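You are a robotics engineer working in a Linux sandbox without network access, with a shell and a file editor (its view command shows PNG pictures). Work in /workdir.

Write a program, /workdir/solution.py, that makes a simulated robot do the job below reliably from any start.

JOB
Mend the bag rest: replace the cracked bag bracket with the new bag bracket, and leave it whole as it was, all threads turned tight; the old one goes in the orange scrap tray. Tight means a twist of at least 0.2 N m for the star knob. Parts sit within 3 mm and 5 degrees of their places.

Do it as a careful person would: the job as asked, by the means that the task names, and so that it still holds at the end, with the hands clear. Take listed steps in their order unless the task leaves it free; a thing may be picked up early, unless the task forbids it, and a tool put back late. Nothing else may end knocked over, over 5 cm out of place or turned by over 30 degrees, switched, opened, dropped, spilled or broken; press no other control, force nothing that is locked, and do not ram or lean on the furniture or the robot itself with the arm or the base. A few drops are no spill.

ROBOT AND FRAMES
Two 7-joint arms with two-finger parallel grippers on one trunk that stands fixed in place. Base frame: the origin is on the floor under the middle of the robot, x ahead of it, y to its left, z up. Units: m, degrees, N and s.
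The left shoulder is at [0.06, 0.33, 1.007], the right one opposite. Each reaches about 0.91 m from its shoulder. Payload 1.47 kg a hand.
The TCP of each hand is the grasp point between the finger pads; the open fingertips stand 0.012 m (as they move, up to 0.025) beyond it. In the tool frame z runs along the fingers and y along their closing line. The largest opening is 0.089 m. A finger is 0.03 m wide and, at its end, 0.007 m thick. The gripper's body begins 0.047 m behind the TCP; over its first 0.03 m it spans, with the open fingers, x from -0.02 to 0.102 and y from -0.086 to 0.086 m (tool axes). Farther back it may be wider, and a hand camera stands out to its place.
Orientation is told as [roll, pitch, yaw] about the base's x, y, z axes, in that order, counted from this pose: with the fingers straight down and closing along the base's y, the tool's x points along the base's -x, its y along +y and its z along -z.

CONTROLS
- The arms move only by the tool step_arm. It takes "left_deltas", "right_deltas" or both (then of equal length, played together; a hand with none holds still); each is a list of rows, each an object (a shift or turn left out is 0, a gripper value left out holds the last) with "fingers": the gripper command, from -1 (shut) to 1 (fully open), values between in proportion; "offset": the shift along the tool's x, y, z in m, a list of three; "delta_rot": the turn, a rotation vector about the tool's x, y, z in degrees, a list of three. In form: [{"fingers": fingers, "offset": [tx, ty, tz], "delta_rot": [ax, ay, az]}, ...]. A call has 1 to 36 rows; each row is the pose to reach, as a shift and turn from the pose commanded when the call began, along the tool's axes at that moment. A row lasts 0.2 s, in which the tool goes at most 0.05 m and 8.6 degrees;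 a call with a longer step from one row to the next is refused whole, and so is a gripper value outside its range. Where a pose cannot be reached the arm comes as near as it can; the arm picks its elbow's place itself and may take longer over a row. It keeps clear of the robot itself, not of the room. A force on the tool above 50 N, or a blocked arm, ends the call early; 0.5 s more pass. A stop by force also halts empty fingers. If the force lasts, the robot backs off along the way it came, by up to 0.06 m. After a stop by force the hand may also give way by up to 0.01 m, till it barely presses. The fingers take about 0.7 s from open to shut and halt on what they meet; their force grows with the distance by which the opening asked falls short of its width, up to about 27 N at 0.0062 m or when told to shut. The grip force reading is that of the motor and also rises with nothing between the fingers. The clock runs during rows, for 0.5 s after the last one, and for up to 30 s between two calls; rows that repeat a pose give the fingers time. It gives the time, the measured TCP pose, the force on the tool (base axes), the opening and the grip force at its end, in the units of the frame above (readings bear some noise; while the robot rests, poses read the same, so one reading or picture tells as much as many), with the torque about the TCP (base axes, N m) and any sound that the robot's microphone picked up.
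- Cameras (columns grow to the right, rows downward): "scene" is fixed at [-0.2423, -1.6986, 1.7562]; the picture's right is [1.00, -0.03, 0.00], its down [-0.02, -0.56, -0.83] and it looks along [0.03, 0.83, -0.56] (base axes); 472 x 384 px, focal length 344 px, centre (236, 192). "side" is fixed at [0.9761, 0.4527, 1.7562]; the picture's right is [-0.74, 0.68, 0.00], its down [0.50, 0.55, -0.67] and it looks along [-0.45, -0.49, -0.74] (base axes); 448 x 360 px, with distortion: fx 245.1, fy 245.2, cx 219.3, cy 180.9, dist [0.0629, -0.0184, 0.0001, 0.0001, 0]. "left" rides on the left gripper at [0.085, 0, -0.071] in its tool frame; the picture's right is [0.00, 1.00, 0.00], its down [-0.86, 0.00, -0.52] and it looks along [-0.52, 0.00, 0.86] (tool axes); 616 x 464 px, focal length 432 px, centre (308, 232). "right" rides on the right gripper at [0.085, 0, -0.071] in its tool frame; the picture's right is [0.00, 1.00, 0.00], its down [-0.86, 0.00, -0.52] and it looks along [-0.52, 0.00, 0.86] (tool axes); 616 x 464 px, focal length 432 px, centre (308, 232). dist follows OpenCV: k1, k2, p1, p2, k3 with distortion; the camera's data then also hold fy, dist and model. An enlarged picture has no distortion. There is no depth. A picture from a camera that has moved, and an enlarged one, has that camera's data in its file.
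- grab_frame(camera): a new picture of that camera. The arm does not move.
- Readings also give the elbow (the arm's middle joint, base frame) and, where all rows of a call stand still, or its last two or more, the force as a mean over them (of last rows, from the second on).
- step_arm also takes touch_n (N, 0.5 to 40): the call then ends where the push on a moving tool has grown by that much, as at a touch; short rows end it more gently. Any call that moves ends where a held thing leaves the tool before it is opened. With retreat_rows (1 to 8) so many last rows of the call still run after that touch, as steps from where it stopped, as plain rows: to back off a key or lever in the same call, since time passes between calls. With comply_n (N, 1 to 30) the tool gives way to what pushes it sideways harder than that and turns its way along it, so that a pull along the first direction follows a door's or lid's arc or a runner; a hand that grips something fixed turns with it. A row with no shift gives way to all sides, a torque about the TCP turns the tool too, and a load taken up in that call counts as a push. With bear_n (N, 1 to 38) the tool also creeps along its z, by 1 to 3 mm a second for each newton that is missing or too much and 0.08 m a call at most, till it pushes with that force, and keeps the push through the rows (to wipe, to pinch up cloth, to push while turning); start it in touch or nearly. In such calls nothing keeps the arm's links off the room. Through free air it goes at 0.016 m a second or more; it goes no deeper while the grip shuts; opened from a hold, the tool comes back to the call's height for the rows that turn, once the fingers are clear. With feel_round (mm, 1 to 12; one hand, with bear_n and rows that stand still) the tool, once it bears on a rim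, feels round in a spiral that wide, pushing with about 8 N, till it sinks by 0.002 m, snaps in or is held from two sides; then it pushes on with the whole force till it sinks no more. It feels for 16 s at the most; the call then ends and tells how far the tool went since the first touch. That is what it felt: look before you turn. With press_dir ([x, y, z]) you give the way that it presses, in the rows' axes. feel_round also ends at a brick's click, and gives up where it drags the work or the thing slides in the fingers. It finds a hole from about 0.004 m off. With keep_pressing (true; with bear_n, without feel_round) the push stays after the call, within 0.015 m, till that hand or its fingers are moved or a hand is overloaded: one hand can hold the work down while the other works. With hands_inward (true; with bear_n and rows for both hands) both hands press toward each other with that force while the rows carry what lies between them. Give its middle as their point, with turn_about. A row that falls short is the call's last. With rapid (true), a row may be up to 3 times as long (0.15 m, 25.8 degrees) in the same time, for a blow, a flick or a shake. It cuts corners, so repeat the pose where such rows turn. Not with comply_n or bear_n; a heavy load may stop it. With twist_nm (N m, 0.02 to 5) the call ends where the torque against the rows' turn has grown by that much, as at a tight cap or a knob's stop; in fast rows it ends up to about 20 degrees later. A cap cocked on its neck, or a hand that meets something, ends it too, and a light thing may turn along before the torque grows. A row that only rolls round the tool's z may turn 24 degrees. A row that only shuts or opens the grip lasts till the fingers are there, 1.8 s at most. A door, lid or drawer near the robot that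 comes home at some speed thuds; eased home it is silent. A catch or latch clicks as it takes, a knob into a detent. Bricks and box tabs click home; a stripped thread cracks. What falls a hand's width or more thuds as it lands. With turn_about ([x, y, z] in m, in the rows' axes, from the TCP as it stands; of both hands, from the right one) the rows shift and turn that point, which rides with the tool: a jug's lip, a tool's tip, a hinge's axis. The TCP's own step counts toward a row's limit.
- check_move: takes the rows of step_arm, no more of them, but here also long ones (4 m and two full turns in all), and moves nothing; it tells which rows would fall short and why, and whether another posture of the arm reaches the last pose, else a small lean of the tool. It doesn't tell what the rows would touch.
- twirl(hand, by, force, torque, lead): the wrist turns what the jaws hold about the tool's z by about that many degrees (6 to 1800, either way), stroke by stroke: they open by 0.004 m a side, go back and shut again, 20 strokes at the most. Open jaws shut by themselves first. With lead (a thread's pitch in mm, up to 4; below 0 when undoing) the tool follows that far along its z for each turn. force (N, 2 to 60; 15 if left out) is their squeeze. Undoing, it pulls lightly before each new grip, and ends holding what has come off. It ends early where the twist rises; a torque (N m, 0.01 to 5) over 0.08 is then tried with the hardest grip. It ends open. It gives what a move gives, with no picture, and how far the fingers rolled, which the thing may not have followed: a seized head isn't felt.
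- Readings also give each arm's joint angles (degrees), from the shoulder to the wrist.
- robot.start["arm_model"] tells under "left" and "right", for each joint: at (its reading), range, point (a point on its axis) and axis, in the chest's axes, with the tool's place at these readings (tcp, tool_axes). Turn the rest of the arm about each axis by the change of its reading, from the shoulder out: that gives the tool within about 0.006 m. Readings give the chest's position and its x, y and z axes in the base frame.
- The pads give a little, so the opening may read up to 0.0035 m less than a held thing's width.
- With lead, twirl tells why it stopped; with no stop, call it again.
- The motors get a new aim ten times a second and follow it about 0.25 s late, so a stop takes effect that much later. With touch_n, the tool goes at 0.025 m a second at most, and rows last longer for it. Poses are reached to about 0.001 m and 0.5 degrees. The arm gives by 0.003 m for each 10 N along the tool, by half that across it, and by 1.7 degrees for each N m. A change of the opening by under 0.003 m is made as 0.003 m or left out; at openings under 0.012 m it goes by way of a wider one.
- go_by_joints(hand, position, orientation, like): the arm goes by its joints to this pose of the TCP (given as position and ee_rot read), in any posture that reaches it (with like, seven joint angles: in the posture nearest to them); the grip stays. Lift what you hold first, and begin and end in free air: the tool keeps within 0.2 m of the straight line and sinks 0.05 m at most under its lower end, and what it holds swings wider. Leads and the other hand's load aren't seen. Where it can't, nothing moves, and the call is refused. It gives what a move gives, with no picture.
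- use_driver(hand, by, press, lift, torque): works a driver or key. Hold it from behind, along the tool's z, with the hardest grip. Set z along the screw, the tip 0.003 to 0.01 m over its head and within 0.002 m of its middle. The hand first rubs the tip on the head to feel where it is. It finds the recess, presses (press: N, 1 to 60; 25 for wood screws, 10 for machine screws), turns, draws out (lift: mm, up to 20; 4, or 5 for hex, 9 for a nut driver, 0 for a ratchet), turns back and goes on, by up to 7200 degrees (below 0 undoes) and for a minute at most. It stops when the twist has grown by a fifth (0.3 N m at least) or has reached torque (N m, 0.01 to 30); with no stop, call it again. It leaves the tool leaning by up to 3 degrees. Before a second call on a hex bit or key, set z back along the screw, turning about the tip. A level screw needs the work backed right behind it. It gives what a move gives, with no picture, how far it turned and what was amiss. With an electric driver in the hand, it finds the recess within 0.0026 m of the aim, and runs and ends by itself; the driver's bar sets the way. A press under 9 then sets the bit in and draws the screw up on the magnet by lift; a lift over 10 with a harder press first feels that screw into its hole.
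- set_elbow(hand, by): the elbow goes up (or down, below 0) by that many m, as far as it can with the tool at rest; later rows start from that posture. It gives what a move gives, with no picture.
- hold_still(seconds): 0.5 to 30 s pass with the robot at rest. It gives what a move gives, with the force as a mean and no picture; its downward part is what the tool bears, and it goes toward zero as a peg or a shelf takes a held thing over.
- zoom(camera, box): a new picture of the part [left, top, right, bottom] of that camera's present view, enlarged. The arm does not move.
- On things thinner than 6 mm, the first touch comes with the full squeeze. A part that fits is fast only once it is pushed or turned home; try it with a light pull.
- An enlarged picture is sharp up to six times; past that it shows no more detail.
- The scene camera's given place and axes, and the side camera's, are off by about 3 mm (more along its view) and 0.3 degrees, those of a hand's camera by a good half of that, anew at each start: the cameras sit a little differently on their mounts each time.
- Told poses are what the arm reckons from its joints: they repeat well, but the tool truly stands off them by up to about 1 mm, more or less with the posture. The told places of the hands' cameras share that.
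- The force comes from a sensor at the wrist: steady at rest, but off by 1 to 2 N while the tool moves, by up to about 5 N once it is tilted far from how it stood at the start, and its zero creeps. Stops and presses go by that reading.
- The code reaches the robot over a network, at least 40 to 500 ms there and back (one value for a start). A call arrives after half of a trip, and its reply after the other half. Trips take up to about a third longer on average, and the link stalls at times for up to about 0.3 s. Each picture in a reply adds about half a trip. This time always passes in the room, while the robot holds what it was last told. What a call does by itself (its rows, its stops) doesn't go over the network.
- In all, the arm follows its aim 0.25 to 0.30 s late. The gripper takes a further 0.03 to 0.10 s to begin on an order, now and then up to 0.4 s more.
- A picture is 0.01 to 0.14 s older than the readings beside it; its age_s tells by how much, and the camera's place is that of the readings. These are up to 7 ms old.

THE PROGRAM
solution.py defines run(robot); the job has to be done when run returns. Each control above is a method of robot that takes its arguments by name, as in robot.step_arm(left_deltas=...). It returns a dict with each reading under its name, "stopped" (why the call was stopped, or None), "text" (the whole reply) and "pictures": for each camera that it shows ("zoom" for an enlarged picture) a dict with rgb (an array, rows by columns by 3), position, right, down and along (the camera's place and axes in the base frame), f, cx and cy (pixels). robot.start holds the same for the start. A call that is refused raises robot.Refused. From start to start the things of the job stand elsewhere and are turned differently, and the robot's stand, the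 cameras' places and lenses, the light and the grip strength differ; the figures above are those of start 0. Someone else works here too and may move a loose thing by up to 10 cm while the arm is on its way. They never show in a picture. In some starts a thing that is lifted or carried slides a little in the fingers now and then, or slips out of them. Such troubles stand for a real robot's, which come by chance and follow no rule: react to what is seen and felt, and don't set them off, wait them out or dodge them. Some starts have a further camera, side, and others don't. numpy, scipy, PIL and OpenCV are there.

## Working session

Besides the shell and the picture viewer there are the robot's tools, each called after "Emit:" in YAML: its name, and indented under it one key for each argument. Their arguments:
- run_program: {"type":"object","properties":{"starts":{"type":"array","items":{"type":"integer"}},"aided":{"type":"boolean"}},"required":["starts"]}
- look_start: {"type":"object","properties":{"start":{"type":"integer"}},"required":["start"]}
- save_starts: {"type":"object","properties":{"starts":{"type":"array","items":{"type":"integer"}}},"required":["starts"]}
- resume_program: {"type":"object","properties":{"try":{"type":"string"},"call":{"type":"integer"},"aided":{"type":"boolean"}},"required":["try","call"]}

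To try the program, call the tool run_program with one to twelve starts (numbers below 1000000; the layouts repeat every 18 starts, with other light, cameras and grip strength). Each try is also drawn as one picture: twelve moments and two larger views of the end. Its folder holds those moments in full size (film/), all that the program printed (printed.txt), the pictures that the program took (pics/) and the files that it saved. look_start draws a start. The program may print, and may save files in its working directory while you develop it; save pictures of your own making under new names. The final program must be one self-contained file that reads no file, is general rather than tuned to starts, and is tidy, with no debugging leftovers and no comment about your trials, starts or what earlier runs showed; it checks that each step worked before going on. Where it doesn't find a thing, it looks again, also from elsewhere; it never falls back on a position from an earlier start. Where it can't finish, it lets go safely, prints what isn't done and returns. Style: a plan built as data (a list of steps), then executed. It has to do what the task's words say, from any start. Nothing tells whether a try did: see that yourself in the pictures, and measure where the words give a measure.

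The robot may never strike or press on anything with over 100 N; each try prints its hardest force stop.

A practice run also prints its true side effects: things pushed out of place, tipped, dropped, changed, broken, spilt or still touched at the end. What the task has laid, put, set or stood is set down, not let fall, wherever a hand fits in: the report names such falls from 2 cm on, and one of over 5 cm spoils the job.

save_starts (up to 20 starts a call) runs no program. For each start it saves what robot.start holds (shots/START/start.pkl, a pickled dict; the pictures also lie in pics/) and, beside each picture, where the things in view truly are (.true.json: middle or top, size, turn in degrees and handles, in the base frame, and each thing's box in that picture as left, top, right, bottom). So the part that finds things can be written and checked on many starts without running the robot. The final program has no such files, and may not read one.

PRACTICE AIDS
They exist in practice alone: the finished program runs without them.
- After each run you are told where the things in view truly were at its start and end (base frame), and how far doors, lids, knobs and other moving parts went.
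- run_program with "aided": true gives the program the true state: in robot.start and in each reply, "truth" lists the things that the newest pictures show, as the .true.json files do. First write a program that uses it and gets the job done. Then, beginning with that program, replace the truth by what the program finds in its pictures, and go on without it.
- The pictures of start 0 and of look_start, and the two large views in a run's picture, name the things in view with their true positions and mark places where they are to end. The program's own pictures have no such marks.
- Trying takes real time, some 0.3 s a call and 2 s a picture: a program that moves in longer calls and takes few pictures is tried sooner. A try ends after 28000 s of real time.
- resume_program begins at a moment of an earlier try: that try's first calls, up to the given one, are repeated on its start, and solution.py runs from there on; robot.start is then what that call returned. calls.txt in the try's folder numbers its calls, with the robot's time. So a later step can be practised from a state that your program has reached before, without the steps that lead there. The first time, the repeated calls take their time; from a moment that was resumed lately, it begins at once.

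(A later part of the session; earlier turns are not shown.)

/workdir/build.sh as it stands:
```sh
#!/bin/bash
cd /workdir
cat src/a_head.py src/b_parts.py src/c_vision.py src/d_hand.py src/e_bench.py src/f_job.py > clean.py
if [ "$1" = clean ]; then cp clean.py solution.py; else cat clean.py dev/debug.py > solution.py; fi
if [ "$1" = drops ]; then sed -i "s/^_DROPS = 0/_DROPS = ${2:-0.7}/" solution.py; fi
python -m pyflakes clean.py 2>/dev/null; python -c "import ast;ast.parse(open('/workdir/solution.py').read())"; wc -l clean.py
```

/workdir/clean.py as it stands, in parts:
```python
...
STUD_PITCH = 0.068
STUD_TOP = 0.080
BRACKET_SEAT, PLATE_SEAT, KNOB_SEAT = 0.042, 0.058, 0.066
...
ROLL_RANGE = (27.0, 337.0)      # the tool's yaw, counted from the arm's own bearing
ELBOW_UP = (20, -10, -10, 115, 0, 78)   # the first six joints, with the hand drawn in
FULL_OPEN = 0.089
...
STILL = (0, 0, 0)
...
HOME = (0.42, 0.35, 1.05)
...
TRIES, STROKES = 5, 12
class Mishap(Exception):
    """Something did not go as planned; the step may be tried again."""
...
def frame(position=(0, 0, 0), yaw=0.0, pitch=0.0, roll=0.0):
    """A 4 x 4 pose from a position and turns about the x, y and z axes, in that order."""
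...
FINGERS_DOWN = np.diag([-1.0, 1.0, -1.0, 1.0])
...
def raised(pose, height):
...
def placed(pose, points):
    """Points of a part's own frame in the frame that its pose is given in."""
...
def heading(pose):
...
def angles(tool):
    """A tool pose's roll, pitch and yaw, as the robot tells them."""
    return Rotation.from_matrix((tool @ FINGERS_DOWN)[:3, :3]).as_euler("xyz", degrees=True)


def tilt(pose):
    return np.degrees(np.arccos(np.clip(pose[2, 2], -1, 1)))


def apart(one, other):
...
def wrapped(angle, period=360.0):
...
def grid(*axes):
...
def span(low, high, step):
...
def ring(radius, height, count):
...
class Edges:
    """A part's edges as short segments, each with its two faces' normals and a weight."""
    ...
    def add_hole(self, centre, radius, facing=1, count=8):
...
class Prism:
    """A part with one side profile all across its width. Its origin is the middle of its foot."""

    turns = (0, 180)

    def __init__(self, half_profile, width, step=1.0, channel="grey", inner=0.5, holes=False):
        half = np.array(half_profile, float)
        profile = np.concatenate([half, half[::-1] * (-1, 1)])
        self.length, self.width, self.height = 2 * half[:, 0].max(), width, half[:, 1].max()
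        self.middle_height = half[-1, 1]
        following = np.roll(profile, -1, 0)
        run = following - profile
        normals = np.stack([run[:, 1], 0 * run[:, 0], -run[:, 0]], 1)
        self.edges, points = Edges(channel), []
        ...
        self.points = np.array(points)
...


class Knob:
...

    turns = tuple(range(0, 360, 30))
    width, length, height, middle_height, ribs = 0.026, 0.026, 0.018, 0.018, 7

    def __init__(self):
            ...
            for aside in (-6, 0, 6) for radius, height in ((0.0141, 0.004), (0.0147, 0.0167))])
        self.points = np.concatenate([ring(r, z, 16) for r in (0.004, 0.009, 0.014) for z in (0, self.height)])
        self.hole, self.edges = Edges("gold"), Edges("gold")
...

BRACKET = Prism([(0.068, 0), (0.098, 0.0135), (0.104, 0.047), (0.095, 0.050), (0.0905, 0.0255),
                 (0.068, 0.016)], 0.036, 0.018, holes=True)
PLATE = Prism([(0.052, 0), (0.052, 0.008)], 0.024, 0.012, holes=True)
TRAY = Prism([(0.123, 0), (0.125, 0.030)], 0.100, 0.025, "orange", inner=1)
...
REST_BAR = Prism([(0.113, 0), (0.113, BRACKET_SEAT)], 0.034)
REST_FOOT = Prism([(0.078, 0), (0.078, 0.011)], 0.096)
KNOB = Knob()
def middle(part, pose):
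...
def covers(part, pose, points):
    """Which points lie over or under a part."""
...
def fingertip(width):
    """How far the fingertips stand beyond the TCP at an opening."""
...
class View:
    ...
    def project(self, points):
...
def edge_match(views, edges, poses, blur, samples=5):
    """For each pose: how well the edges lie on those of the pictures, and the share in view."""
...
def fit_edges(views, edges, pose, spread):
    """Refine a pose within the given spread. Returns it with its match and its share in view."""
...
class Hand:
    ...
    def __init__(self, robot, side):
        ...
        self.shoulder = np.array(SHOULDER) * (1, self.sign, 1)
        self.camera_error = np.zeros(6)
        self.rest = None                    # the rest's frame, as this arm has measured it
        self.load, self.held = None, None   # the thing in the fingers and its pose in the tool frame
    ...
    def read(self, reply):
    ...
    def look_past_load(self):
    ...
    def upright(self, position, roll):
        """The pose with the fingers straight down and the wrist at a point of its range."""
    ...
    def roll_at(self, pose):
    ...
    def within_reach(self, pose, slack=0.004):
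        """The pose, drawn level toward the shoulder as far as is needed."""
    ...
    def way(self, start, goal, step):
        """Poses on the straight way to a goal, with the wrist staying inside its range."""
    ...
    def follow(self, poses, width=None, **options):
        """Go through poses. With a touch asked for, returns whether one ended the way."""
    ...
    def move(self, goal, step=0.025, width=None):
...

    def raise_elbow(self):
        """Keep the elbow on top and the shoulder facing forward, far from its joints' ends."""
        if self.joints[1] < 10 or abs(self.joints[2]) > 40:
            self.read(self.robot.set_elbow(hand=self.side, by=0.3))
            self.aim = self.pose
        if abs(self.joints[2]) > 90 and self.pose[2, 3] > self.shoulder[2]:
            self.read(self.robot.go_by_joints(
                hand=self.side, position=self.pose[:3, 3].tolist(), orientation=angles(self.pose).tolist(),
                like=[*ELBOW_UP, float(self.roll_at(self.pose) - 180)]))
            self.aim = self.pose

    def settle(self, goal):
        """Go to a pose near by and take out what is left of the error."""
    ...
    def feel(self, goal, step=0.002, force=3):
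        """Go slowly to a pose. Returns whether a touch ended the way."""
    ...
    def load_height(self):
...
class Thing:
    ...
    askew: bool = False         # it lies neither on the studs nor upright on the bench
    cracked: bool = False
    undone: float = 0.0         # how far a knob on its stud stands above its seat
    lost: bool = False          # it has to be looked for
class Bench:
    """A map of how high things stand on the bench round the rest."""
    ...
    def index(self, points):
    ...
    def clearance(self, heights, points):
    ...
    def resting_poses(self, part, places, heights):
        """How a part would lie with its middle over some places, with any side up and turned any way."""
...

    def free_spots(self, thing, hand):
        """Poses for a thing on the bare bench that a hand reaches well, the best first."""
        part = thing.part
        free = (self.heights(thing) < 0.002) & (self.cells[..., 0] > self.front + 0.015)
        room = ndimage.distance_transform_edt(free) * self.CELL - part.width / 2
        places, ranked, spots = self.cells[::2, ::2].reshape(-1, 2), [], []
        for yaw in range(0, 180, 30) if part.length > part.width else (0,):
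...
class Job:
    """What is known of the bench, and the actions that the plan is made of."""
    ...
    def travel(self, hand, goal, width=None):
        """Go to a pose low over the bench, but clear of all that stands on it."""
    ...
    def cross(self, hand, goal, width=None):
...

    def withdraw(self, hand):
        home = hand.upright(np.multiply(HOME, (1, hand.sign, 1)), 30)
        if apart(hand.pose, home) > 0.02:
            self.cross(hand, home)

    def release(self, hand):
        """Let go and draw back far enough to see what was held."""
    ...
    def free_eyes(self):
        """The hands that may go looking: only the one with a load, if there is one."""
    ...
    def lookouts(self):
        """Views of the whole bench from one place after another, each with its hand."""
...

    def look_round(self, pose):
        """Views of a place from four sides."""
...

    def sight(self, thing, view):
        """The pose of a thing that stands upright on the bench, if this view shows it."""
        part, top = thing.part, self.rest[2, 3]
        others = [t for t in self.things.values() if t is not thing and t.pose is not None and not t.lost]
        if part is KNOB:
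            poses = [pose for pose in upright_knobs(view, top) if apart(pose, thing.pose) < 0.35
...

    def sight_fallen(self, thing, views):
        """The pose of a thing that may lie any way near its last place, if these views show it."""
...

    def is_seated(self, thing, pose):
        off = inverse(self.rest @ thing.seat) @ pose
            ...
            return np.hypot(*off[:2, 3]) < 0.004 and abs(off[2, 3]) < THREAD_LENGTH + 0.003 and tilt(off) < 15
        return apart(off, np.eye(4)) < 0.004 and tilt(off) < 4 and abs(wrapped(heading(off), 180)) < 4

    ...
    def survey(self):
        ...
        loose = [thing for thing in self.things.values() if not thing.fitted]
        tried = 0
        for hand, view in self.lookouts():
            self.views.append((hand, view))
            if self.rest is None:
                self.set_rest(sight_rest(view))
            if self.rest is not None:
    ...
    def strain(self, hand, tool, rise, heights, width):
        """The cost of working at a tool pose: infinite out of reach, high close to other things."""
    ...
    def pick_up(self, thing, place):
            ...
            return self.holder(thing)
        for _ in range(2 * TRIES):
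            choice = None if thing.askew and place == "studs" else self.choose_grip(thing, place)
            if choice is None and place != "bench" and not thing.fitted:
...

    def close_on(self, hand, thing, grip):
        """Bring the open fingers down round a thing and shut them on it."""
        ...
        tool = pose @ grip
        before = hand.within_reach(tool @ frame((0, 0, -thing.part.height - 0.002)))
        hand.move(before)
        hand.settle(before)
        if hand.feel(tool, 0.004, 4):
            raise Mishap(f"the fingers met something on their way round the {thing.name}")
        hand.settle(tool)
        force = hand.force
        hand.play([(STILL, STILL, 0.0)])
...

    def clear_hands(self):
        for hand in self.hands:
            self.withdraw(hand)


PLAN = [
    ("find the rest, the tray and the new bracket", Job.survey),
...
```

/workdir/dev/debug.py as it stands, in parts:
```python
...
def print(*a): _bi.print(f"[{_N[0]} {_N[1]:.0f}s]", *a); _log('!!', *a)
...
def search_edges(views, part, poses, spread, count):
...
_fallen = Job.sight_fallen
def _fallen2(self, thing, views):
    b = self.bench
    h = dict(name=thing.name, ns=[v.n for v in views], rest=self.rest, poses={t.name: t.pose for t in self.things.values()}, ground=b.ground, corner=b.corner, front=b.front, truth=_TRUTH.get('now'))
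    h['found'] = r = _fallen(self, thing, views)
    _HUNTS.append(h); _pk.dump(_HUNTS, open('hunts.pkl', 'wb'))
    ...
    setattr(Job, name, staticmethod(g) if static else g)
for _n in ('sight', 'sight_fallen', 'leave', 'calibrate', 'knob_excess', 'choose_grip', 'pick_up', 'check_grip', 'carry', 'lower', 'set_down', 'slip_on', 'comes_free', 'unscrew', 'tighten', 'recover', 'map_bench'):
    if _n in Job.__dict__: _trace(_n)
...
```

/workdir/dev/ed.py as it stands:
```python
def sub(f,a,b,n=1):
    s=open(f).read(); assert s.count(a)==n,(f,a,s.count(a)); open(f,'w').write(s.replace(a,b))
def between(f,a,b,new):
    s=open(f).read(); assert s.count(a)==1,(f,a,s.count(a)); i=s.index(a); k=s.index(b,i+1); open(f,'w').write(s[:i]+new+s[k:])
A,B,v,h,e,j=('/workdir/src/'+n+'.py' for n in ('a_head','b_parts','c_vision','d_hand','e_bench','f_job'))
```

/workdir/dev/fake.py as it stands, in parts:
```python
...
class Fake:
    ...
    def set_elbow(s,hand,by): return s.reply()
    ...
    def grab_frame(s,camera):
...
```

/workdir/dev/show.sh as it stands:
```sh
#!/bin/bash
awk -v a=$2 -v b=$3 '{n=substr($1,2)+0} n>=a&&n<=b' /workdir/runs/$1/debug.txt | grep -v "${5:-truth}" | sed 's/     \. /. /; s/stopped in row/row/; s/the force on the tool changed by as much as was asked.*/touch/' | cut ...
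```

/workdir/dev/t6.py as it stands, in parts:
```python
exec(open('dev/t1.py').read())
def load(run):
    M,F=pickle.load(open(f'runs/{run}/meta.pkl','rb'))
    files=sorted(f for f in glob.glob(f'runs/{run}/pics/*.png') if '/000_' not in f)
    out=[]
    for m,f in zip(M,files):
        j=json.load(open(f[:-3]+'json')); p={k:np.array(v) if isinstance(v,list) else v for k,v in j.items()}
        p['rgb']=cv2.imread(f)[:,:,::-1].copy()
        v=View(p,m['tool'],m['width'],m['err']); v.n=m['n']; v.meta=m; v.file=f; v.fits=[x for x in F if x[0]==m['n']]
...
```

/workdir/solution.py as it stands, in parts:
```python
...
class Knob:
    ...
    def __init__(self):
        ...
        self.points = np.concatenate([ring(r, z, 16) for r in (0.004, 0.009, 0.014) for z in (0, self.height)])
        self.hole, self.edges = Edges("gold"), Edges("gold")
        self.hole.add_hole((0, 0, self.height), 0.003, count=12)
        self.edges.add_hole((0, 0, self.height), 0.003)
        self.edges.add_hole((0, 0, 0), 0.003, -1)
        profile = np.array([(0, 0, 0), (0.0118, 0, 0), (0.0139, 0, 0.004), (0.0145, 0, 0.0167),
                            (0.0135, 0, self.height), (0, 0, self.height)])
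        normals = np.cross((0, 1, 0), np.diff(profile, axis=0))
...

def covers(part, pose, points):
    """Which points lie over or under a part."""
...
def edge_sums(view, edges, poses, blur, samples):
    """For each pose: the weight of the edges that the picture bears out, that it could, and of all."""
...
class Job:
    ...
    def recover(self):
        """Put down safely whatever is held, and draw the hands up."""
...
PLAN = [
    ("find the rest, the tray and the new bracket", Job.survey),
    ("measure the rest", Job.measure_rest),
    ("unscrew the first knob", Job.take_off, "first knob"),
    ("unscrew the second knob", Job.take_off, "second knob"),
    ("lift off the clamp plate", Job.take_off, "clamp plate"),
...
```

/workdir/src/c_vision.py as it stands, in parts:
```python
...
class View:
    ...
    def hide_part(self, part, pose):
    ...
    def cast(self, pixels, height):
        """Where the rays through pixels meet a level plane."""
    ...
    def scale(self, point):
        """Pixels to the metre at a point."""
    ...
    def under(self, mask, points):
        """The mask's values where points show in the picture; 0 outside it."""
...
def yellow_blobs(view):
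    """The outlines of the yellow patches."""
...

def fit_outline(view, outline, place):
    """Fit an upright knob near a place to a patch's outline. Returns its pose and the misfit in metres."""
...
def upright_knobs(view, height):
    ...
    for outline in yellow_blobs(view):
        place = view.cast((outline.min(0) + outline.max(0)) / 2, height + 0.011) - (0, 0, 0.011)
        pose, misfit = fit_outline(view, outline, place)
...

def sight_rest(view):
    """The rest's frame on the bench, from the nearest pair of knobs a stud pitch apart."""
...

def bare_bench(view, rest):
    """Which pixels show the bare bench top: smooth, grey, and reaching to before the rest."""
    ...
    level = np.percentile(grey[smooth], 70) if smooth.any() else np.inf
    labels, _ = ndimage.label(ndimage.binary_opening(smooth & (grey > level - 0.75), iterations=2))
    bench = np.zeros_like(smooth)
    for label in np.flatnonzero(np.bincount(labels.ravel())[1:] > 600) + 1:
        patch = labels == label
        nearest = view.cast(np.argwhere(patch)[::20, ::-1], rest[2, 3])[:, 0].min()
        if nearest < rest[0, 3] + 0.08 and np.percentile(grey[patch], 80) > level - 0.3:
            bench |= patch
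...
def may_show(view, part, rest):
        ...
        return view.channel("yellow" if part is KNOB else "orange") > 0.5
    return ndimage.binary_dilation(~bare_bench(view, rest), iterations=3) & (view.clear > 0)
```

```bash
cd /workdir && cp -r src dev/src_022 && python - <<'E'
exec(open('dev/ed.py').read())
between(h,'    def raise_elbow(self):','    def settle(', '''    def raise_elbow(self):
        """Keep the elbow on top and the shoulder facing forward, far from its joints' ends."""
        if self.joints[1] < -10 or abs(self.joints[2]) > (60 if self.load else 40):
            self.read(self.robot.set_elbow(hand=self.side, by=0.3))
        if abs(self.joints[2]) > 90 and self.pose[2, 3] > self.shoulder[2]:
            self.read(self.robot.go_by_joints(
                hand=self.side, position=self.aim[:3, 3].tolist(), orientation=angles(self.aim).tolist(),
                like=[*ELBOW_UP, float(self.roll_at(self.aim) - 180)]))

''')
sub(h,'''        self.camera_error = np.zeros(6)
''','''        self.home = self.upright(np.multiply(HOME, (1, self.sign, 1)), 30)
        self.camera_error = np.zeros(6)
''')
between(j,'    def withdraw(self, hand):','    def release(', '''    def withdraw(self, hand):
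        if apart(hand.pose, hand.home) > 0.02:
            self.cross(hand, hand.home)

''')
sub(j,'''        tried = 0
        for hand, view in self.lookouts():
''','''        tried = 0
        for hand in self.hands:
            hand.move(hand.home, 0.035)
        for hand, view in self.lookouts():
''')
# knob centre point
sub(B,"for r in (0.004, 0.009, 0.014)","for r in (0, 0.005, 0.0095, 0.014)")
sub(B,'''@ FINGERS_DOWN




def level''','''@ FINGERS_DOWN


def level''')
# patches
between(v,'def sight_rest(view):','def bare_bench(', '''def patch_size(view, outline, place):
    return np.sqrt(cv2.contourArea(cv2.convexHull(outline))) / view.scale(place)


def knob_patches(view, height):
    """The places of the yellow patches that could be knobs lying any way up at a height."""
    places = [(outline, view.cast(patch_middle(outline), height + 0.011)) for outline in yellow_blobs(view)]
    return [place for outline, place in places if 0.018 < patch_size(view, outline, place) < 0.032]


def sight_rest(view):
    """The rest's frame on the bench, from the nearest pair of knobs a stud pitch apart."""
    eye, found = view.camera[:3, 3], []
    for pair in itertools.combinations(yellow_blobs(view), 2):
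        rays = view.cast([patch_middle(outline) for outline in pair], eye[2] - 1) - eye
        middles = eye + rays * STUD_PITCH / np.linalg.norm(rays[0] - rays[1])
        if all(0.022 < patch_size(view, *patch) < 0.032 for patch in zip(pair, middles)):
            dx, dy, _ = middles[1] - middles[0]
            foot = middles.mean(0) - (0, 0, KNOB_SEAT + 0.011)
            found.append(frame(foot, np.degrees(np.arctan2(dy, dx)) % 180))
    return max(found, key=lambda pose: pose[2, 3], default=None)


''')
sub(v,'''def fit_outline(view''','''def patch_middle(outline):
    return (outline.min(0) + outline.max(0)) / 2


def fit_outline(view''')
sub(v,"view.cast((outline.min(0) + outline.max(0)) / 2, height + 0.011) - (0, 0, 0.011)","view.cast(patch_middle(outline), height + 0.011) - (0, 0, 0.011)")
sub(v,'''iterations=2)




def may_show''','''iterations=2)


def may_show''')
sub(v,'''    return ndimage.binary_dilation(~bare_bench(view, rest), iterations=3) & (view.clear > 0)
''','''    if part is PLATE:
        return view.clear > 0
    return ndimage.binary_dilation(~bare_bench(view, rest), iterations=3) & (view.clear > 0)


''')
sub(e,'''    def free_spots(self, thing, hand):''','''    def room(self, thing):
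        """How far each cell is from the bench's edge and from all things but one."""
        free = (self.heights(thing) < 0.002) & (self.cells[..., 0] > self.front + 0.015)
        return ndimage.distance_transform_edt(free) * self.CELL

    def way_out(self, thing):
        """The short slide along the bench that leaves the most room round a thing."""
        room, outline = self.room(thing), placed(thing.pose, thing.part.points)
        shifts = np.concatenate([ring(length, 0, 24) for length in (0, 0.015, 0.03, 0.045)])
        gaps = np.array([room[self.index(outline + share * shifts[:, None])] for share in (0.5, 1)])
        worth = np.minimum(gaps, 0.025).mean((0, 2)) + np.minimum(gaps[1].min(1), 0.025)
        return shifts[np.argmax(worth - 0.05 * np.linalg.norm(shifts, axis=1))]

    def free_spots(self, thing, hand):''')
sub(e,'''        free = (self.heights(thing) < 0.002) & (self.cells[..., 0] > self.front + 0.015)
        room = ndimage.distance_transform_edt(free) * self.CELL - part.width / 2
        places, ranked''','''        room = self.room(thing) - part.width / 2
        places, ranked''')
sub(e,'''    cracked: bool = False
''','''    hemmed: bool = False        # the fingers found no room beside it
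    cracked: bool = False
''')
between(j,'    def look_round(self, pose):','    def sight(self', '''    def look_round(self, place):
        """Views of a place from four sides."""
        hand = min(self.free_eyes(), key=lambda hand: np.linalg.norm(hand.shoulder - place))
        for roll in (30, 130, 230, 330):
            over = hand.upright((*place[:2], self.bench.top + 0.22), roll) @ frame((0.04, 0, 0))
            self.travel(hand, hand.within_reach(over, 0.015), FULL_OPEN)
            yield hand.look_past_load()

    def others(self, thing):
        return [t for t in self.things.values() if t is not thing and t.pose is not None and not t.lost]

''')
sub(j,'''        part, top = thing.part, self.rest[2, 3]
        others = [t for t in self.things.values() if t is not thing and t.pose is not None and not t.lost]
''','''        part, top, others = thing.part, self.rest[2, 3], self.others(thing)
''')
between(j,'    def sight_fallen(self, thing, views):','    def is_seated(', '''    def sight_fallen(self, thing, near, views):
        """The pose of a thing that may lie any way near a place, if these views show it."""
        part, bench, step = thing.part, self.bench, thing.part.width / 6
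        heights = bench.heights(thing, clutter=False, studs=False)
        places = grid(*[np.arange(-0.14, 0.14, step)] * 2, [0])
        places = places[np.linalg.norm(places, axis=1) < 0.14] + (*near[:2], bench.top)
        for twin in (other for other in self.others(thing) if other.part is part):
            places = places[np.linalg.norm(places[:, :2] - twin.pose[:2, 3], axis=1) > 0.75 * part.width]
        middles = places + np.outer(heights[bench.index(places)] + part.middle_height, (0, 0, 1))
        places = places[sum(view.under(may_show(view, part, self.rest), middles) * 1 for view in views) > 1]
        lying = bench.resting_poses(part, places, heights)
        perched = bench.resting_poses(part, places, bench.heights(thing, grow=0.005, clutter=False))
        perched = perched[perched[:, 2, 3] > np.maximum(lying[:, 2, 3], bench.top + 0.04) + 0.004]
        fits = search_edges(views, part, np.concatenate([lying, perched]), (step, step, step, 12, 4, 3), 10)
        return next((pose for pose, match, share in fits if match > part.sure_match and share > 0.2
                     and bench.clearance(heights, middle(part, pose)[None]) > -0.002), None)

    def sightings(self, thing, view):
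        """One try after another to see a thing, first near its last place, then from afar."""
        def search_round(place):
            return self.sight_fallen(thing, place, list(self.look_round(place)))

        if view is not None:
            yield self.sight(thing, view)
        if thing is not self.tray:
            yield search_round(thing.pose[:3, 3])
        searched = [thing.pose[:3, 3]]
        for _, view in self.lookouts():
            if thing.part is not KNOB:
                yield self.sight(thing, view)
                continue
            for twin in (other for other in self.others(thing) if other.part is KNOB):
                view.hide_part(KNOB, twin.pose)
            for place in knob_patches(view, self.bench.top):
                if place[0] > self.bench.front and np.linalg.norm(searched - place, axis=1).min() > 0.08:
                    searched.append(place)
                    yield search_round(place)

    def find(self, thing, view=None):
        """Bring up to date where a thing is, and whether it stands on the bench or on the studs."""
        thing.lost = True
        pose = next((pose for pose in self.sightings(thing, view) if pose is not None), None)
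        if pose is None:
            raise Mishap(f"the {thing.name} is not to be seen")
        if thing.part is PLATE and pose[2, 2] < 0:
            pose = pose @ frame((0, 0, PLATE.height), roll=180)
        pose = max((pose @ frame(yaw=turn) for turn in thing.part.turns), key=lambda p: p[:3, 0] @ thing.pose[:3, 0])
        level = frame((*pose[:2, 3], self.bench.top), heading(pose))
        thing.fitted = thing.seat is not None and self.is_seated(thing, pose)
        if thing.fitted:
            pose = self.rest @ thing.seat
        elif tilt(pose) < 12 and apart(pose, level) < 0.003 and (
                thing is self.tray or not covers(TRAY, self.tray.pose, pose[:3, 3])):
            pose = level
        thing.pose, thing.askew, thing.lost = pose, not thing.fitted and pose is not level, False

''')
sub(j,"return apart(off, np.eye(4)) < 0.004 and tilt(off) < 4 and abs(wrapped(heading(off), 180)) < 4","return apart(off, np.eye(4)) < 0.004 and abs(off[2, 0]) < 0.05 and abs(wrapped(heading(off), 180)) < 4")
sub(B,'''    turns = (0, 180)
''','''    turns, sure_match = (0, 180), 0.42
''')
sub(B,'''    turns = tuple(range(0, 360, 30))
''','''    turns, sure_match = tuple(range(0, 360, 30)), 0.55
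''')
sub(j,'''        for _ in range(2 * TRIES):
            choice =''','''        if thing.hemmed and not thing.fitted and not thing.askew:
            self.drag_clear(thing)
        for _ in range(2 * TRIES):
            choice =''')
sub(j,'''        before = hand.within_reach(tool @ frame((0, 0, -thing.part.height - 0.002)))
        hand.move(before)
        hand.settle(before)
        if hand.feel(tool, 0.004, 4):
            raise Mishap(f"the fingers met something on their way round the {thing.name}")
        hand.settle(tool)
''','''        for goal in (hand.within_reach(tool @ frame((0, 0, -thing.part.height - 0.002))), tool):
            thing.hemmed = hand.feel(goal, 0.004, 4)
            if thing.hemmed:
                raise Mishap(f"the fingers met something on their way round the {thing.name}")
            hand.settle(goal)
''')
sub(j,'''    def close_on(self, hand, thing, grip):''','''    def drag_clear(self, thing):
        """Slide a thing into the open, with the shut fingers bearing on its top."""
        shift, heights = self.bench.way_out(thing), self.bench.heights(thing, grow=0.005)
        top = placed(thing.pose, (0, 0, thing.part.middle_height + fingertip(0)))
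        options = [(hand, hand.upright(top, roll)) for hand in self.hands for roll in span(*ROLL_RANGE, 15)]
        costs = [sum(self.strain(hand, frame(way) @ tool, 0.04, heights, 0) for way in (STILL, shift))
                 for hand, tool in options]
        if shift.any() and min(costs) < np.inf:
            hand, tool = options[np.argmin(costs)]
            self.travel(hand, raised(tool, 0.02), 0.0)
            thing.lost = True
            if hand.feel(raised(tool, -0.005)):
                hand.follow(hand.way(hand.aim, frame(shift) @ hand.aim, 0.004), bear_n=6)
            hand.move(hand.within_reach(raised(hand.pose, 0.03)))
            self.find(thing)

    def close_on(self, hand, thing, grip):''')
sub(j,'''    def clear_hands(self):
        for hand in self.hands:
''','''    def clear_hands(self):
        for hand in self.hands:
            if hand.load is not None:
                hand.feel(raised(hand.pose, self.bench.top - 0.01 - hand.load_height()), 0.004)
                self.release(hand)
''')
d='/workdir/dev/debug.py'
sub(d,"def _fallen2(self, thing, views):","def _fallen2(self, thing, near, views):")
sub(d,"_fallen(self, thing, views)","_fallen(self, thing, near, views)")
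sub(d,"h = dict(name=thing.name,","h = dict(name=thing.name, near=near,")
sub(d,"'sight', 'sight_fallen',","'sight', 'sight_fallen', 'drag_clear',")
E
grep -n "def yellow_blobs" -A8 src/c_vision.py; ./build.sh
```

```text
168:def yellow_blobs(view):
169-    """The outlines of the yellow patches."""
170-    mask = cv2.morphologyEx((view.channel("yellow") > 0.5).astype(np.uint8), cv2.MORPH_OPEN, np.ones((3, 3)))
171-    mask = cv2.morphologyEx(mask, cv2.MORPH_CLOSE, np.ones((5, 5)))
172-    outlines = cv2.findContours(mask, cv2.RETR_EXTERNAL, cv2.CHAIN_APPROX_NONE)[0]
173-    return [outline[:, 0] for outline in outlines if cv2.contourArea(outline) > 120]
174-
175-
176-def patch_middle(outline):
1504 clean.py
```

```bash
cd /workdir && python - <<'E'
exec(open('dev/ed.py').read())
sub(v,'''    return [place for outline, place in places if 0.018 < patch_size(view, outline, place) < 0.032]
''','''    return [place for outline, place in places
            if view.under(view.clear, place) and 0.018 < patch_size(view, outline, place) < 0.032]
''')
E
./build.sh; cat dev/t1.py | head -30; cat > dev/hunt.py <<'E'
"""offline replay of the multi-view searches: python dev/hunt.py RUN [index...]"""
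import sys,time
exec(open('dev/t6.py').read())
exec(open('clean.py').read())
NAMES={'first knob':'star knob','second knob':'star knob','clamp plate':'clamp plate','cracked bracket':'cracked bag bracket','new bracket':'new bag bracket'}
def P(T): return 'None' if T is None else f"({T[0,3]:.4f},{T[1,3]:.4f},{T[2,3]:.4f} y{heading(T):.1f} t{tilt(T):.1f})"
def make(h):
    job=Job.__new__(Job); job.rest=h['rest']
    parts={'first knob':KNOB,'second knob':KNOB,'clamp plate':PLATE,'cracked bracket':BRACKET,'new bracket':BRACKET,'scrap tray':TRAY}
    job.things={n:Thing(n,parts[n],pose=p) for n,p in h['poses'].items()}
    job.tray=job.things['scrap tray']
    b=job.bench=Bench.__new__(Bench); b.rest=job.rest; b.things=list(job.things.values()); b.top=job.rest[2,3]; b.corner=h['corner']; b.ground=h['ground']; b.front=h['front']
    b.cells=b.corner+b.CELL*np.moveaxis(np.indices((150,260))+0.5,0,-1)
    studs=[ring(0.003,STUD_TOP,4)+(x,0,0) for x in (-STUD_PITCH/2,STUD_PITCH/2)]
    b.fixed=[placed(job.rest,p) for p in (REST_FOOT.points,REST_BAR.points,*studs)]
    return job
_s=search_edges
def search_edges(*a):
    r=_s(*a); print('     ',len(a[2]),[f"{P(p)} m{m:.2f} s{s:.2f}" for p,m,s in r[:2]]); return r
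if __name__=='__main__':
    run_=sys.argv[1]; V={v.n:v for v in load(run_)}; H=pickle.load(open(f'runs/{run_}/hunts.pkl','rb'))
    for k in map(int,sys.argv[2:]) if sys.argv[2:] else range(len(H)):
        h=H[k]; job=make(h); th=job.things[h['name']]; th.lost=True; t=time.process_time()
        r=job.sight_fallen(th,h.get('near',th.pose[:3,3]),[V[n] for n in h['ns']])
        tr=[(np.round(x['centre'],3).tolist(),round(x['yaw']),x['tilt']) for x in h['truth'] or [] if x['name']==NAMES[h['name']]]
        print(k,h['ns'][-1],h['name'],P(r),'was',P(h['found']),'truth',tr,f"{time.process_time()-t:.0f}s", 'way', np.round(job.bench.way_out(th),3) if r is not None and setattr(th,'pose',r) is None else '')
E
nproc; (python dev/hunt.py 022_start40 0 1 2 5 6 7 9 > /tmp/h40.txt 2>&1 &  python dev/hunt.py 022_start36 0 1 2 3 4 6 7 > /tmp/h36.txt 2>&1; wait); cat /tmp/h40.txt /tmp/h36.txt | cut -c1-260
```

```text
Shell command timed out.
Tool interaction exceeded 880.0 seconds.
```

```bash

```

```text
(no output)
```

```bash
cd /workdir; pkill -f hunt.py; nproc; free -m; cat /tmp/h40.txt /tmp/h36.txt | cut -c1-260; cat dev/t1.py | head; ls runs/022_start36/pics | wc -l
```

```text
2
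               total        used        free      shared  buff/cache   available
Mem:            3984         259        3822          13          54        3725
Swap:              0           0           0
import sys,time,pickle,json,glob; sys.path.insert(0,'dev')
exec(open('src/a_head.py').read()+open('src/b_parts.py').read()+open('src/c_vision.py').read())
from cam import pics
MOUNT=np.eye(4); MOUNT[:3]=np.column_stack([(0,1,0),(-.8555,0,-.5178),(-.5178,0,.8555),(0.085,0,-0.071)])
def view_of(p,w=0.089):
    T=np.eye(4); T[:3]=np.column_stack([p[k] for k in ("right","down","along","position")])
    return View(p,T@inverse(MOUNT),w,np.zeros(6))
def draw(v,fits,extra=None,g=0.6):
    im=(255*(v.raw/255.)**g).astype(np.uint8).copy()
    im[v.clear==0,2]=90
532
```

```bash
cd /workdir && python - <<'E'
exec(open('dev/ed.py').read())
sub('dev/t6.py',"def load(run):","def load(run,only=None):")
sub('dev/t6.py',"    for m,f in zip(M,files):\n","    for m,f in zip(M,files):\n        if only is not None and m['n'] not in only: continue\n")
sub('dev/hunt.py',"V={v.n:v for v in load(run_)}; ","")
sub('dev/hunt.py',"h=H[k]; job","h=H[k]; V={v.n:v for v in load(run_,h['ns'])}; job")
E
export OMP_NUM_THREADS=1 OPENBLAS_NUM_THREADS=1; timeout 200 python -u dev/hunt.py 022_start40 0 1 2>&1 | cut -c1-260
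```

```text
      3060 ['(0.6792,-0.0414,0.8106 y120.4 t3.0) m0.78 s1.00', '(0.6792,-0.0414,0.8108 y144.1 t3.0) m0.78 s1.00']
0 91 second knob (0.6792,-0.0414,0.8106 y120.4 t3.0) was (0.6792,-0.0414,0.8106 y120.4 t3.0) truth [([0.68, -0.041, 0.821], -73, 0), ([0.622, -0.225, 0.749], -163, 0)] 5s way [0. 0. 0.]
      317110 ['(0.6204,-0.0904,0.7400 y89.6 t4.3) m0.72 s1.00', '(0.6204,-0.0905,0.7401 y89.7 t4.1) m0.72 s1.00']
1 127 clamp plate (0.6204,-0.0904,0.7400 y89.6 t4.3) was (0.6204,-0.0927,0.7581 y89.6 t71.3) truth [([0.62, -0.089, 0.744], -90, 180)] 35s way [-0.012  0.043  0.   ]
```

```bash
cd /workdir && export OMP_NUM_THREADS=1 OPENBLAS_NUM_THREADS=1; (timeout 400 python -u dev/hunt.py 022_start40 2 5 6 7 9 > /tmp/h40.txt 2>&1 &  timeout 400 python -u dev/hunt.py 022_start36 0 1 2 3 4 6 7 > /tmp/h36.txt 2>&1; wait); cat /tmp/h40.txt /tmp/h36.txt | cut -c1-260
```

```text
      324327 ['(0.6199,-0.0898,0.7397 y89.7 t4.2) m0.72 s1.00', '(0.6199,-0.0899,0.7397 y89.7 t4.3) m0.72 s1.00']
2 149 clamp plate (0.6199,-0.0898,0.7397 y89.7 t4.2) was (0.6191,-0.0896,0.7476 y89.7 t170.5) truth [([0.62, -0.089, 0.744], -90, 180)] 36s way [-0.012  0.043  0.   ]
      202760 ['(0.5526,-0.0991,0.7612 y30.5 t92.2) m0.51 s0.70', '(0.5525,-0.0992,0.7611 y30.4 t92.2) m0.51 s0.70']
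5 223 new bracket (0.5526,-0.0991,0.7612 y30.5 t92.2) was (0.5526,-0.0991,0.7612 y30.5 t92.2) truth [([0.541, -0.077, 0.761], 31, 92)] 34s way [-0.015  0.026  0.   ]
      266810 ['(0.5492,-0.0818,0.7394 y89.8 t0.4) m0.63 s1.00', '(0.5491,-0.0817,0.7393 y89.8 t0.4) m0.63 s1.00']
6 249 new bracket (0.5492,-0.0818,0.7394 y89.8 t0.4) was (0.5492,-0.0818,0.7394 y89.8 t0.4) truth [([0.55, -0.081, 0.765], -90, 0)] 44s way [0.015 0.    0.   ]
      309231 ['(0.6150,-0.0897,0.7397 y90.9 t5.6) m0.68 s1.00', '(0.6150,-0.0898,0.7397 y90.9 t5.9) m0.68 s1.00']
7 285 clamp plate (0.6150,-0.0897,0.7397 y90.9 t5.6) was (0.6150,-0.0898,0.7397 y90.9 t5.6) truth [([0.615, -0.089, 0.744], -89, 180)] 35s way [-0.03  0.    0.  ]
      309277 ['(0.6209,-0.0894,0.7395 y90.1 t1.1) m0.69 s1.00', '(0.6209,-0.0894,0.7395 y90.2 t1.1) m0.69 s1.00']
9 324 clamp plate (0.6209,-0.0894,0.7395 y90.1 t1.1) was (0.6209,-0.0894,0.7394 y90.2 t1.3) truth [([0.615, -0.089, 0.744], -89, 180)] 35s way [-0.043  0.012  0.   ]
      1667 ['(0.5343,-0.0011,0.7378 y119.5 t1.5) m0.76 s0.99', '(0.5316,-0.0029,0.7382 y118.7 t13.8) m0.74 s0.98']
0 68 first knob (0.5343,-0.0011,0.7378 y119.5 t1.5) was (0.5343,-0.0011,0.7378 y119.5 t1.5) truth [([0.68, 0.059, 0.815], -90, 0), ([0.535, -0.001, 0.749], -99, 180)] 5s way [0.03 0.   0.  ]
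      292715 ['(0.6120,-0.0631,0.7387 y110.6 t5.2) m0.72 s1.00', '(0.6123,-0.0630,0.7468 y110.6 t179.3) m0.71 s1.00']
1 115 clamp plate (0.6120,-0.0631,0.7387 y110.6 t5.2) was (0.6120,-0.0631,0.7387 y110.4 t4.1) truth [([0.612, -0.062, 0.744], -69, 0)] 35s way [-0.014 -0.004  0.   ]
      283174 ['(0.6776,0.1192,0.7814 y135.4 t0.5) m0.51 s0.95', '(0.6774,0.1193,0.7976 y135.3 t179.6) m0.40 s0.97']
2 139 cracked bracket (0.6776,0.1192,0.7814 y135.4 t0.5) was (0.6776,0.1192,0.7814 y135.4 t0.5) truth [([0.678, 0.119, 0.807], -44, 0)] 44s way [0.045 0.    0.   ]
      199048 ['(0.6854,-0.1240,0.7422 y7.0 t13.4) m0.66 s0.93', '(0.6855,-0.1240,0.7422 y7.0 t13.4) m0.66 s0.93']
3 179 new bracket (0.6854,-0.1240,0.7422 y7.0 t13.4) was (0.6854,-0.1240,0.7422 y7.0 t13.4) truth [([0.685, -0.129, 0.768], 7, 13)] 34s way [ 0.032 -0.032  0.   ]
      295591 ['(0.6116,-0.0629,0.7390 y110.6 t7.3) m0.71 s1.00', '(0.6116,-0.0629,0.7390 y110.6 t7.3) m0.71 s1.00']
4 238 clamp plate (0.6116,-0.0629,0.7390 y110.6 t7.3) was (0.6116,-0.0628,0.7390 y110.5 t7.3) truth [([0.612, -0.062, 0.744], -69, 0)] 34s way [-0.014 -0.004  0.   ]
      288514 ['(0.5862,-0.0972,0.7391 y119.2 t9.0) m0.70 s1.00', '(0.5850,-0.0978,0.7469 y119.1 t168.9) m0.69 s1.00']
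6 307 clamp plate (0.5862,-0.0972,0.7391 y119.2 t9.0) was (0.5862,-0.0972,0.7391 y119.2 t9.1) truth [([0.584, -0.097, 0.744], -61, 0)] 33s way [0. 0. 0.]
      0 []
7 364 first knob None was (0.5821,0.0466,0.7386 y119.9 t3.1) truth [([0.582, 0.047, 0.749], -93, 0), ([0.631, -0.304, 0.752], -74, 90)] 0s way 
```

```bash
cd /workdir && dev/show.sh 022_start40 310 345 200 xx | grep truth | cut -c1-130; export OMP_NUM_THREADS=1; timeout 100 python - <<'E'
exec(open('dev/t6.py').read())
H=pickle.load(open('runs/022_start36/hunts.pkl','rb'))
rows=[]
for k,c in ((0,(0.535,-0.001,0.749)),(7,(0.582,0.047,0.749))):
    V=load('022_start36',H[k]['ns']); r=[]
    for v in V:
        u,w=v.project(np.array(c)).round().astype(int)
        im=np.pad(v.raw,((40,40),(40,40),(0,0)))[w:w+80,u:u+80]
        r.append(cv2.resize((255*(im/255.)**0.7).astype(np.uint8),None,fx=4,fy=4,interpolation=cv2.INTER_CUBIC))
    rows.append(np.hstack(r))
cv2.imwrite('/tmp/m.png',np.vstack(rows)[:,:,::-1])
E
```

```text
(no output)
```

View /tmp/m.png

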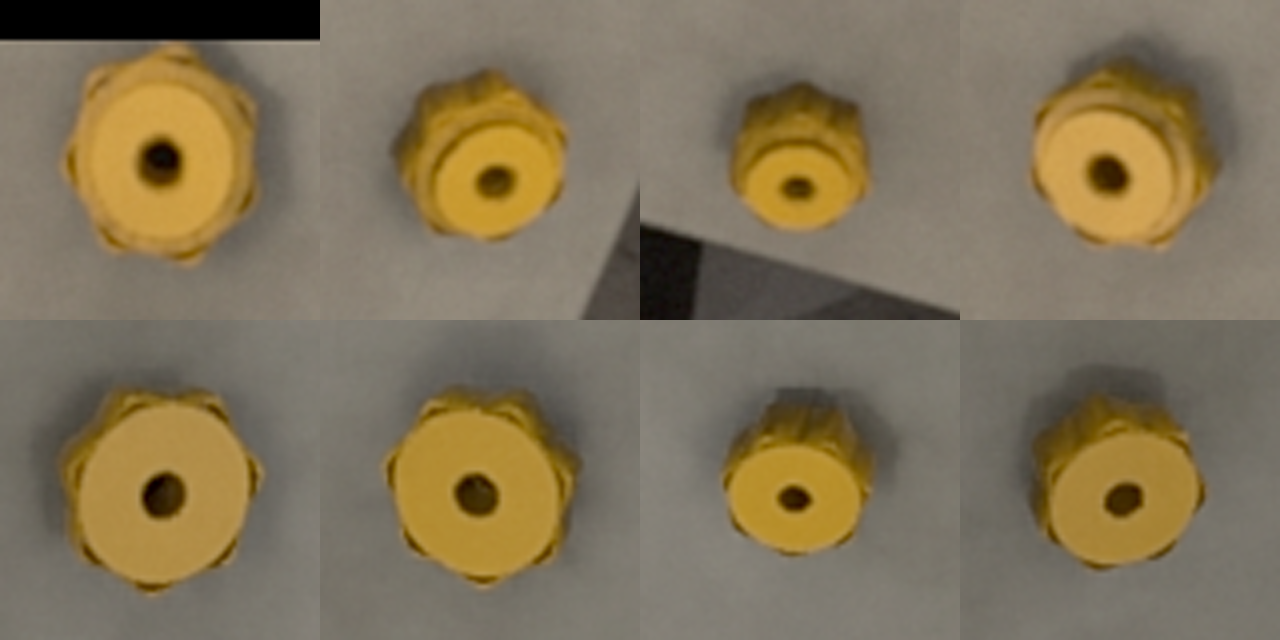

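```bash
cd /workdir && export OMP_NUM_THREADS=1; timeout 200 python - <<'E'
exec(open('dev/t6.py').read())
np.set_printoptions(linewidth=250,precision=2,suppress=True)
R=np.arange(0.007,0.0151,0.0005)
print(R*1e3)
for run,k,c in (('022_start36',0,(0.5343,-0.0011,0.7383)),('022_start36',7,(0.5815,0.0470,0.7383)),('022_start40',0,(0.6792,-0.0414,0.8106))):
    H=pickle.load(open(f'runs/{run}/hunts.pkl','rb'))
    V=load(run,H[k]['ns']); print(run,k)
    for v in V:
        p,m,_=fit_edges([v],KNOB.hole,frame(c),(0.001,0.001,0,0,0,0))
        out=[]
        for r in R:
            E_=Edges('grey'); E_.add_hole((0,0,0.018),r,count=24)
            out.append(edge_match([v],E_,p[None],0.0003)[0][0])
        print(np.array(out))
E
```

```text
[ 7.   7.5  8.   8.5  9.   9.5 10.  10.5 11.  11.5 12.  12.5 13.  13.5 14.  14.5 15. ]
022_start36 0
[0.01 0.01 0.02 0.12 0.29 0.42 0.46 0.42 0.32 0.32 0.42 0.46 0.37 0.34 0.22 0.11 0.09]
[0.01 0.04 0.12 0.25 0.37 0.46 0.5  0.46 0.3  0.13 0.2  0.23 0.24 0.25 0.2  0.2  0.17]
[0.1  0.14 0.19 0.27 0.36 0.42 0.46 0.44 0.37 0.24 0.09 0.12 0.14 0.15 0.14 0.13 0.14]
[0.01 0.03 0.1  0.23 0.37 0.47 0.51 0.47 0.36 0.26 0.23 0.27 0.29 0.3  0.31 0.24 0.2 ]
022_start36 7
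[0.01 0.01 0.01 0.01 0.01 0.01 0.01 0.07 0.22 0.45 0.61 0.67 0.61 0.4  0.24 0.25 0.23]
[0.01 0.01 0.01 0.01 0.01 0.01 0.02 0.03 0.17 0.41 0.57 0.63 0.56 0.33 0.26 0.24 0.26]
[0.01 0.01 0.01 0.02 0.02 0.03 0.08 0.18 0.32 0.44 0.51 0.52 0.45 0.32 0.27 0.29 0.28]
[0.01 0.01 0.02 0.01 0.01 0.01 0.03 0.12 0.31 0.48 0.57 0.59 0.49 0.29 0.28 0.32 0.3 ]
022_start40 0
[0.02 0.03 0.03 0.04 0.04 0.04 0.04 0.05 0.15 0.31 0.41 0.43 0.34 0.28 0.3  0.29 0.27]
[0.01 0.01 0.01 0.01 0.01 0.01 0.02 0.04 0.15 0.38 0.54 0.6  0.54 0.41 0.31 0.23 0.19]
[0.01 0.01 0.02 0.02 0.01 0.02 0.03 0.07 0.2  0.37 0.49 0.52 0.46 0.36 0.25 0.21 0.18]
[0.06 0.07 0.07 0.07 0.06 0.05 0.04 0.1  0.25 0.41 0.52 0.54 0.49 0.36 0.3  0.24 0.2 ]
```

```bash
cd /workdir && python - <<'E'
exec(open('dev/ed.py').read())
sub(B,'''        self.hole, self.edges = Edges("gold"), Edges("gold")
''','''        self.hole, self.foot, self.edges = Edges("gold"), Edges("grey"), Edges("gold")
        self.foot.add_hole((0, 0, 0), 0.010, -1, count=24)
''')
sub(B,'''(0.0118, 0, 0), (0.0139, 0, 0.004), (0.0145, 0, 0.0167),
                            (0.0135, 0, self.height)''','''(0.0102, 0, 0), (0.0139, 0, 0.004), (0.0145, 0, 0.0167),
                            (0.0127, 0, self.height)''')
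sub(B,'''def covers(part''','''def turned_over(part, pose):
    return pose @ frame((0, 0, part.height), roll=180)


def covers(part''')
sub(v,'''def patch_size(''','''def right_way_round(views, pose):
    """A knob's pose or the one turned over, whichever has its narrow foot where the pictures show one."""
    both = np.array([pose, turned_over(KNOB, pose)])
    found, seen, _ = sum(edge_sums(view, KNOB.foot, both, 0.0004, 5) for view in views)
    return both[np.argmax(found - 0.2 * seen)]


def patch_size(''')
sub(j,'''        return next((pose for pose, match, share in fits if match > part.sure_match and share > 0.2
                     and bench.clearance(heights, middle(part, pose)[None]) > -0.002), None)
''','''        for pose, match, share in fits:
            if match > part.sure_match and share > 0.2 and bench.clearance(heights, middle(part, pose)[None]) > -0.002:
                return right_way_round(views, pose) if part is KNOB else pose
        return None
''')
sub(j,"pose = pose @ frame((0, 0, PLATE.height), roll=180)","pose = turned_over(PLATE, pose)")
E
./build.sh; cat >> dev/hunt.py <<'E'
E
python - <<'E'
exec(open('/workdir/dev/ed.py').read())
sub('/workdir/dev/hunt.py',"if __name__==","""_r=right_way_round
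def right_way_round(views,pose):
    both=np.array([pose,turned_over(KNOB,pose)]); f,s,_=sum(edge_sums(v,KNOB.foot,both,0.0004,5) for v in views); print('      foot',np.round(f/(s+1e-6),2),np.round(s)); return _r(views,pose)
if __name__==""")
E
export OMP_NUM_THREADS=1;  timeout 100 python -u dev/hunt.py 022_start36 0 | cut -c1-250; timeout 100 python -u dev/hunt.py 022_start40 0| cut -c1-250
cat > dev/resume.py <<'E'
"""python dev/resume.py RUN hunt_index step_number [last_step] -> solution.py that goes on from a lost part"""
import sys,pickle,subprocess,base64,zlib
run,k,step=sys.argv[1],int(sys.argv[2]),int(sys.argv[3]); last=int(sys.argv[4]) if len(sys.argv)>4 else 99
subprocess.run(['./build.sh'])
h=pickle.load(open(f'runs/{run}/hunts.pkl','rb'))[k]; M,_=pickle.load(open(f'runs/{run}/meta.pkl','rb'))
hands={m['side']:(m['rest'],m['err']) for m in M if m['n']<=h['ns'][-1]}
import numpy as np
def plain(x): 
    if isinstance(x,np.ndarray): return x.tolist()
    if isinstance(x,dict): return {a:plain(b) for a,b in x.items()}
    if isinstance(x,(list,tuple)): return [plain(b) for b in x]
    if isinstance(x,np.generic): return x.item()
    return x
h.pop('truth'); blob=base64.b64encode(zlib.compress(repr(plain((h,hands))).encode())).decode()
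open('solution.py','a').write(f'''
import base64 as _b, zlib as _z
_H,_HANDS=eval(_z.decompress(_b.b64decode({blob!r})).decode())
_init=Job.__init__
def _init2(self,robot):
    robot.start=dict(robot.start); robot.start['pictures']={{s:robot.grab_frame(camera=s)['pictures'][s] for s in ('left','right')}}
    _init(self,robot); self.rest=np.array(_H['rest']); self.middle=self.rest[1,3]
    for n,p in _H['poses'].items():
        t=self.things[n]; t.pose=np.array(p); t.fitted=t.seat is not None and apart(t.pose,self.rest@t.seat)<0.004; t.lost=n==_H['name']
    b=self.bench=Bench.__new__(Bench); b.rest=self.rest; b.things=list(self.things.values()); b.top=self.rest[2,3]; b.corner=np.array(_H['corner']); b.ground=np.array(_H['ground']); b.front=_H['front']
    b.cells=b.corner+b.CELL*np.moveaxis(np.indices((150,260))+0.5,0,-1)
    b.fixed=[placed(self.rest,p) for p in (REST_FOOT.points,REST_BAR.points,*[ring(0.003,STUD_TOP,4)+(x,0,0) for x in (-STUD_PITCH/2,STUD_PITCH/2)])]
    for hand in self.hands:
        r,e=_HANDS[hand.side]; hand.rest=None if r is None else np.array(r); hand.camera_error=np.array(e)
        if r is not None and np.allclose(r,self.rest): self.fitter=hand
    self.recover()
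Job.__init__=_init2
PLAN[:]=PLAN[{step}:{last}+1]
''')
E
python dev/resume.py 022_start36 0 2 2; sed -n 54,60p runs/022_start36/calls.txt
```

```text
1519 clean.py
      1670 ['(0.5366,0.0003,0.7386 y119.9 t9.2) m0.75 s0.99', '(0.5345,-0.0007,0.7576 y119.3 t179.1) m0.73 s0.98']
      foot [0.   0.42] [ 0. 96.]
0 68 first knob (0.5340,-0.0011,0.7563 y119.9 t170.8) was (0.5343,-0.0011,0.7378 y119.5 t1.5) truth [([0.68, 0.059, 0.815], -90, 0), ([0.535, -0.001, 0.749], -99, 180)] 4s way [0.03 0.   0.  ]
      3062 ['(0.6793,-0.0417,0.8107 y119.5 t2.1) m0.76 s1.00', '(0.6793,-0.0417,0.8109 y143.6 t2.1) m0.76 s1.00']
      foot [0.   0.04] [ 0. 96.]
0 91 second knob (0.6793,-0.0417,0.8107 y119.5 t2.1) was (0.6792,-0.0414,0.8106 y120.4 t3.0) truth [([0.68, -0.041, 0.821], -73, 0), ([0.622, -0.225, 0.749], -163, 0)] 4s way [0. 0. 0.]
1519 clean.py
54 132.7 s set_elbow
55 134.4 s step_arm
56 135.5 s hold_still
57 136.6 s step_arm
58 138.8 s step_arm
59 139.9 s hold_still
60 146.1 s step_arm
```

Emit:
resume_program:
  try: "022_start36"
  call: 55
  aided: true

```text
start 36: the program ran to its end; ended at 834 s after 296 calls; force stops 0; side effects: none; picture: runs/023_start36/film.png
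truly, at the start (base frame, m): new bag bracket middle [0.675, -0.178, 0.765], turned 13.0 degrees; clamp plate middle [0.68, 0.025, 0.802], turned -90.0 degrees; star knob middle [0.68, 0.059, 0.815], turned -90.0 degrees; star knob middle [0.68, -0.009, 0.815], turned -90.0 degrees; cracked bag bracket middle [0.68, 0.025, 0.807], turned -90.0 degrees; scrap top [0.676, 0.224, 0.744], turned 3.0 degrees; green plug middle [0.547, -0.354, 0.746], turned 0.0 degrees; yellow plug middle [0.597, -0.36, 0.746], turned 180.0 degrees; red plug middle [0.635, -0.339, 0.746], turned 0.0 degrees; blue plug middle [0.679, -0.334, 0.746], turned 0.0 degrees
truly, at the end (base frame, m): new bag bracket middle [0.675, -0.178, 0.765], turned 13.0 degrees; clamp plate middle [0.68, 0.025, 0.802], turned -90.0 degrees; star knob middle [0.68, 0.059, 0.815], turned -90.0 degrees; star knob middle [0.574, 0.038, 0.749], turned -84.0 degrees; cracked bag bracket middle [0.68, 0.025, 0.807], turned -90.0 degrees; scrap top [0.676, 0.224, 0.744], turned 3.0 degrees; green plug middle [0.547, -0.354, 0.746], turned 0.0 degrees; yellow plug middle [0.597, -0.36, 0.746], turned 180.0 degrees; green grinding wheel middle [0.65, 0.385, 0.78], turned -90.0 degrees; reducing bush middle [0.57, 0.475, 0.749], turned -90.0 degrees; red plug middle [0.635, -0.339, 0.746], turned 0.0 degrees; paper blotter middle [0.585, 0.56, 0.758], turned -90.0 degrees; blue plug middle [0.679, -0.334, 0.746], turned 0.0 degrees; brass hand nut middle [0.645, 0.488, 0.748], turned -90.0 degrees; orange scrap tray middle [0.676, 0.224, 0.755], turned 3.0 degrees; blotter rest middle [0.585, 0.605, 0.751], turned -90.0 degrees
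[128 434s] Trouble (unscrew the first knob): the first knob does not stand on the bench
[245 708s] Trouble (unscrew the first knob): the first knob does not stand on the bench
[294 820s] Done: the new bracket is fitted, both knobs are tight and the cracked bracket is in the tray.
[296 834s] cpu 67
```

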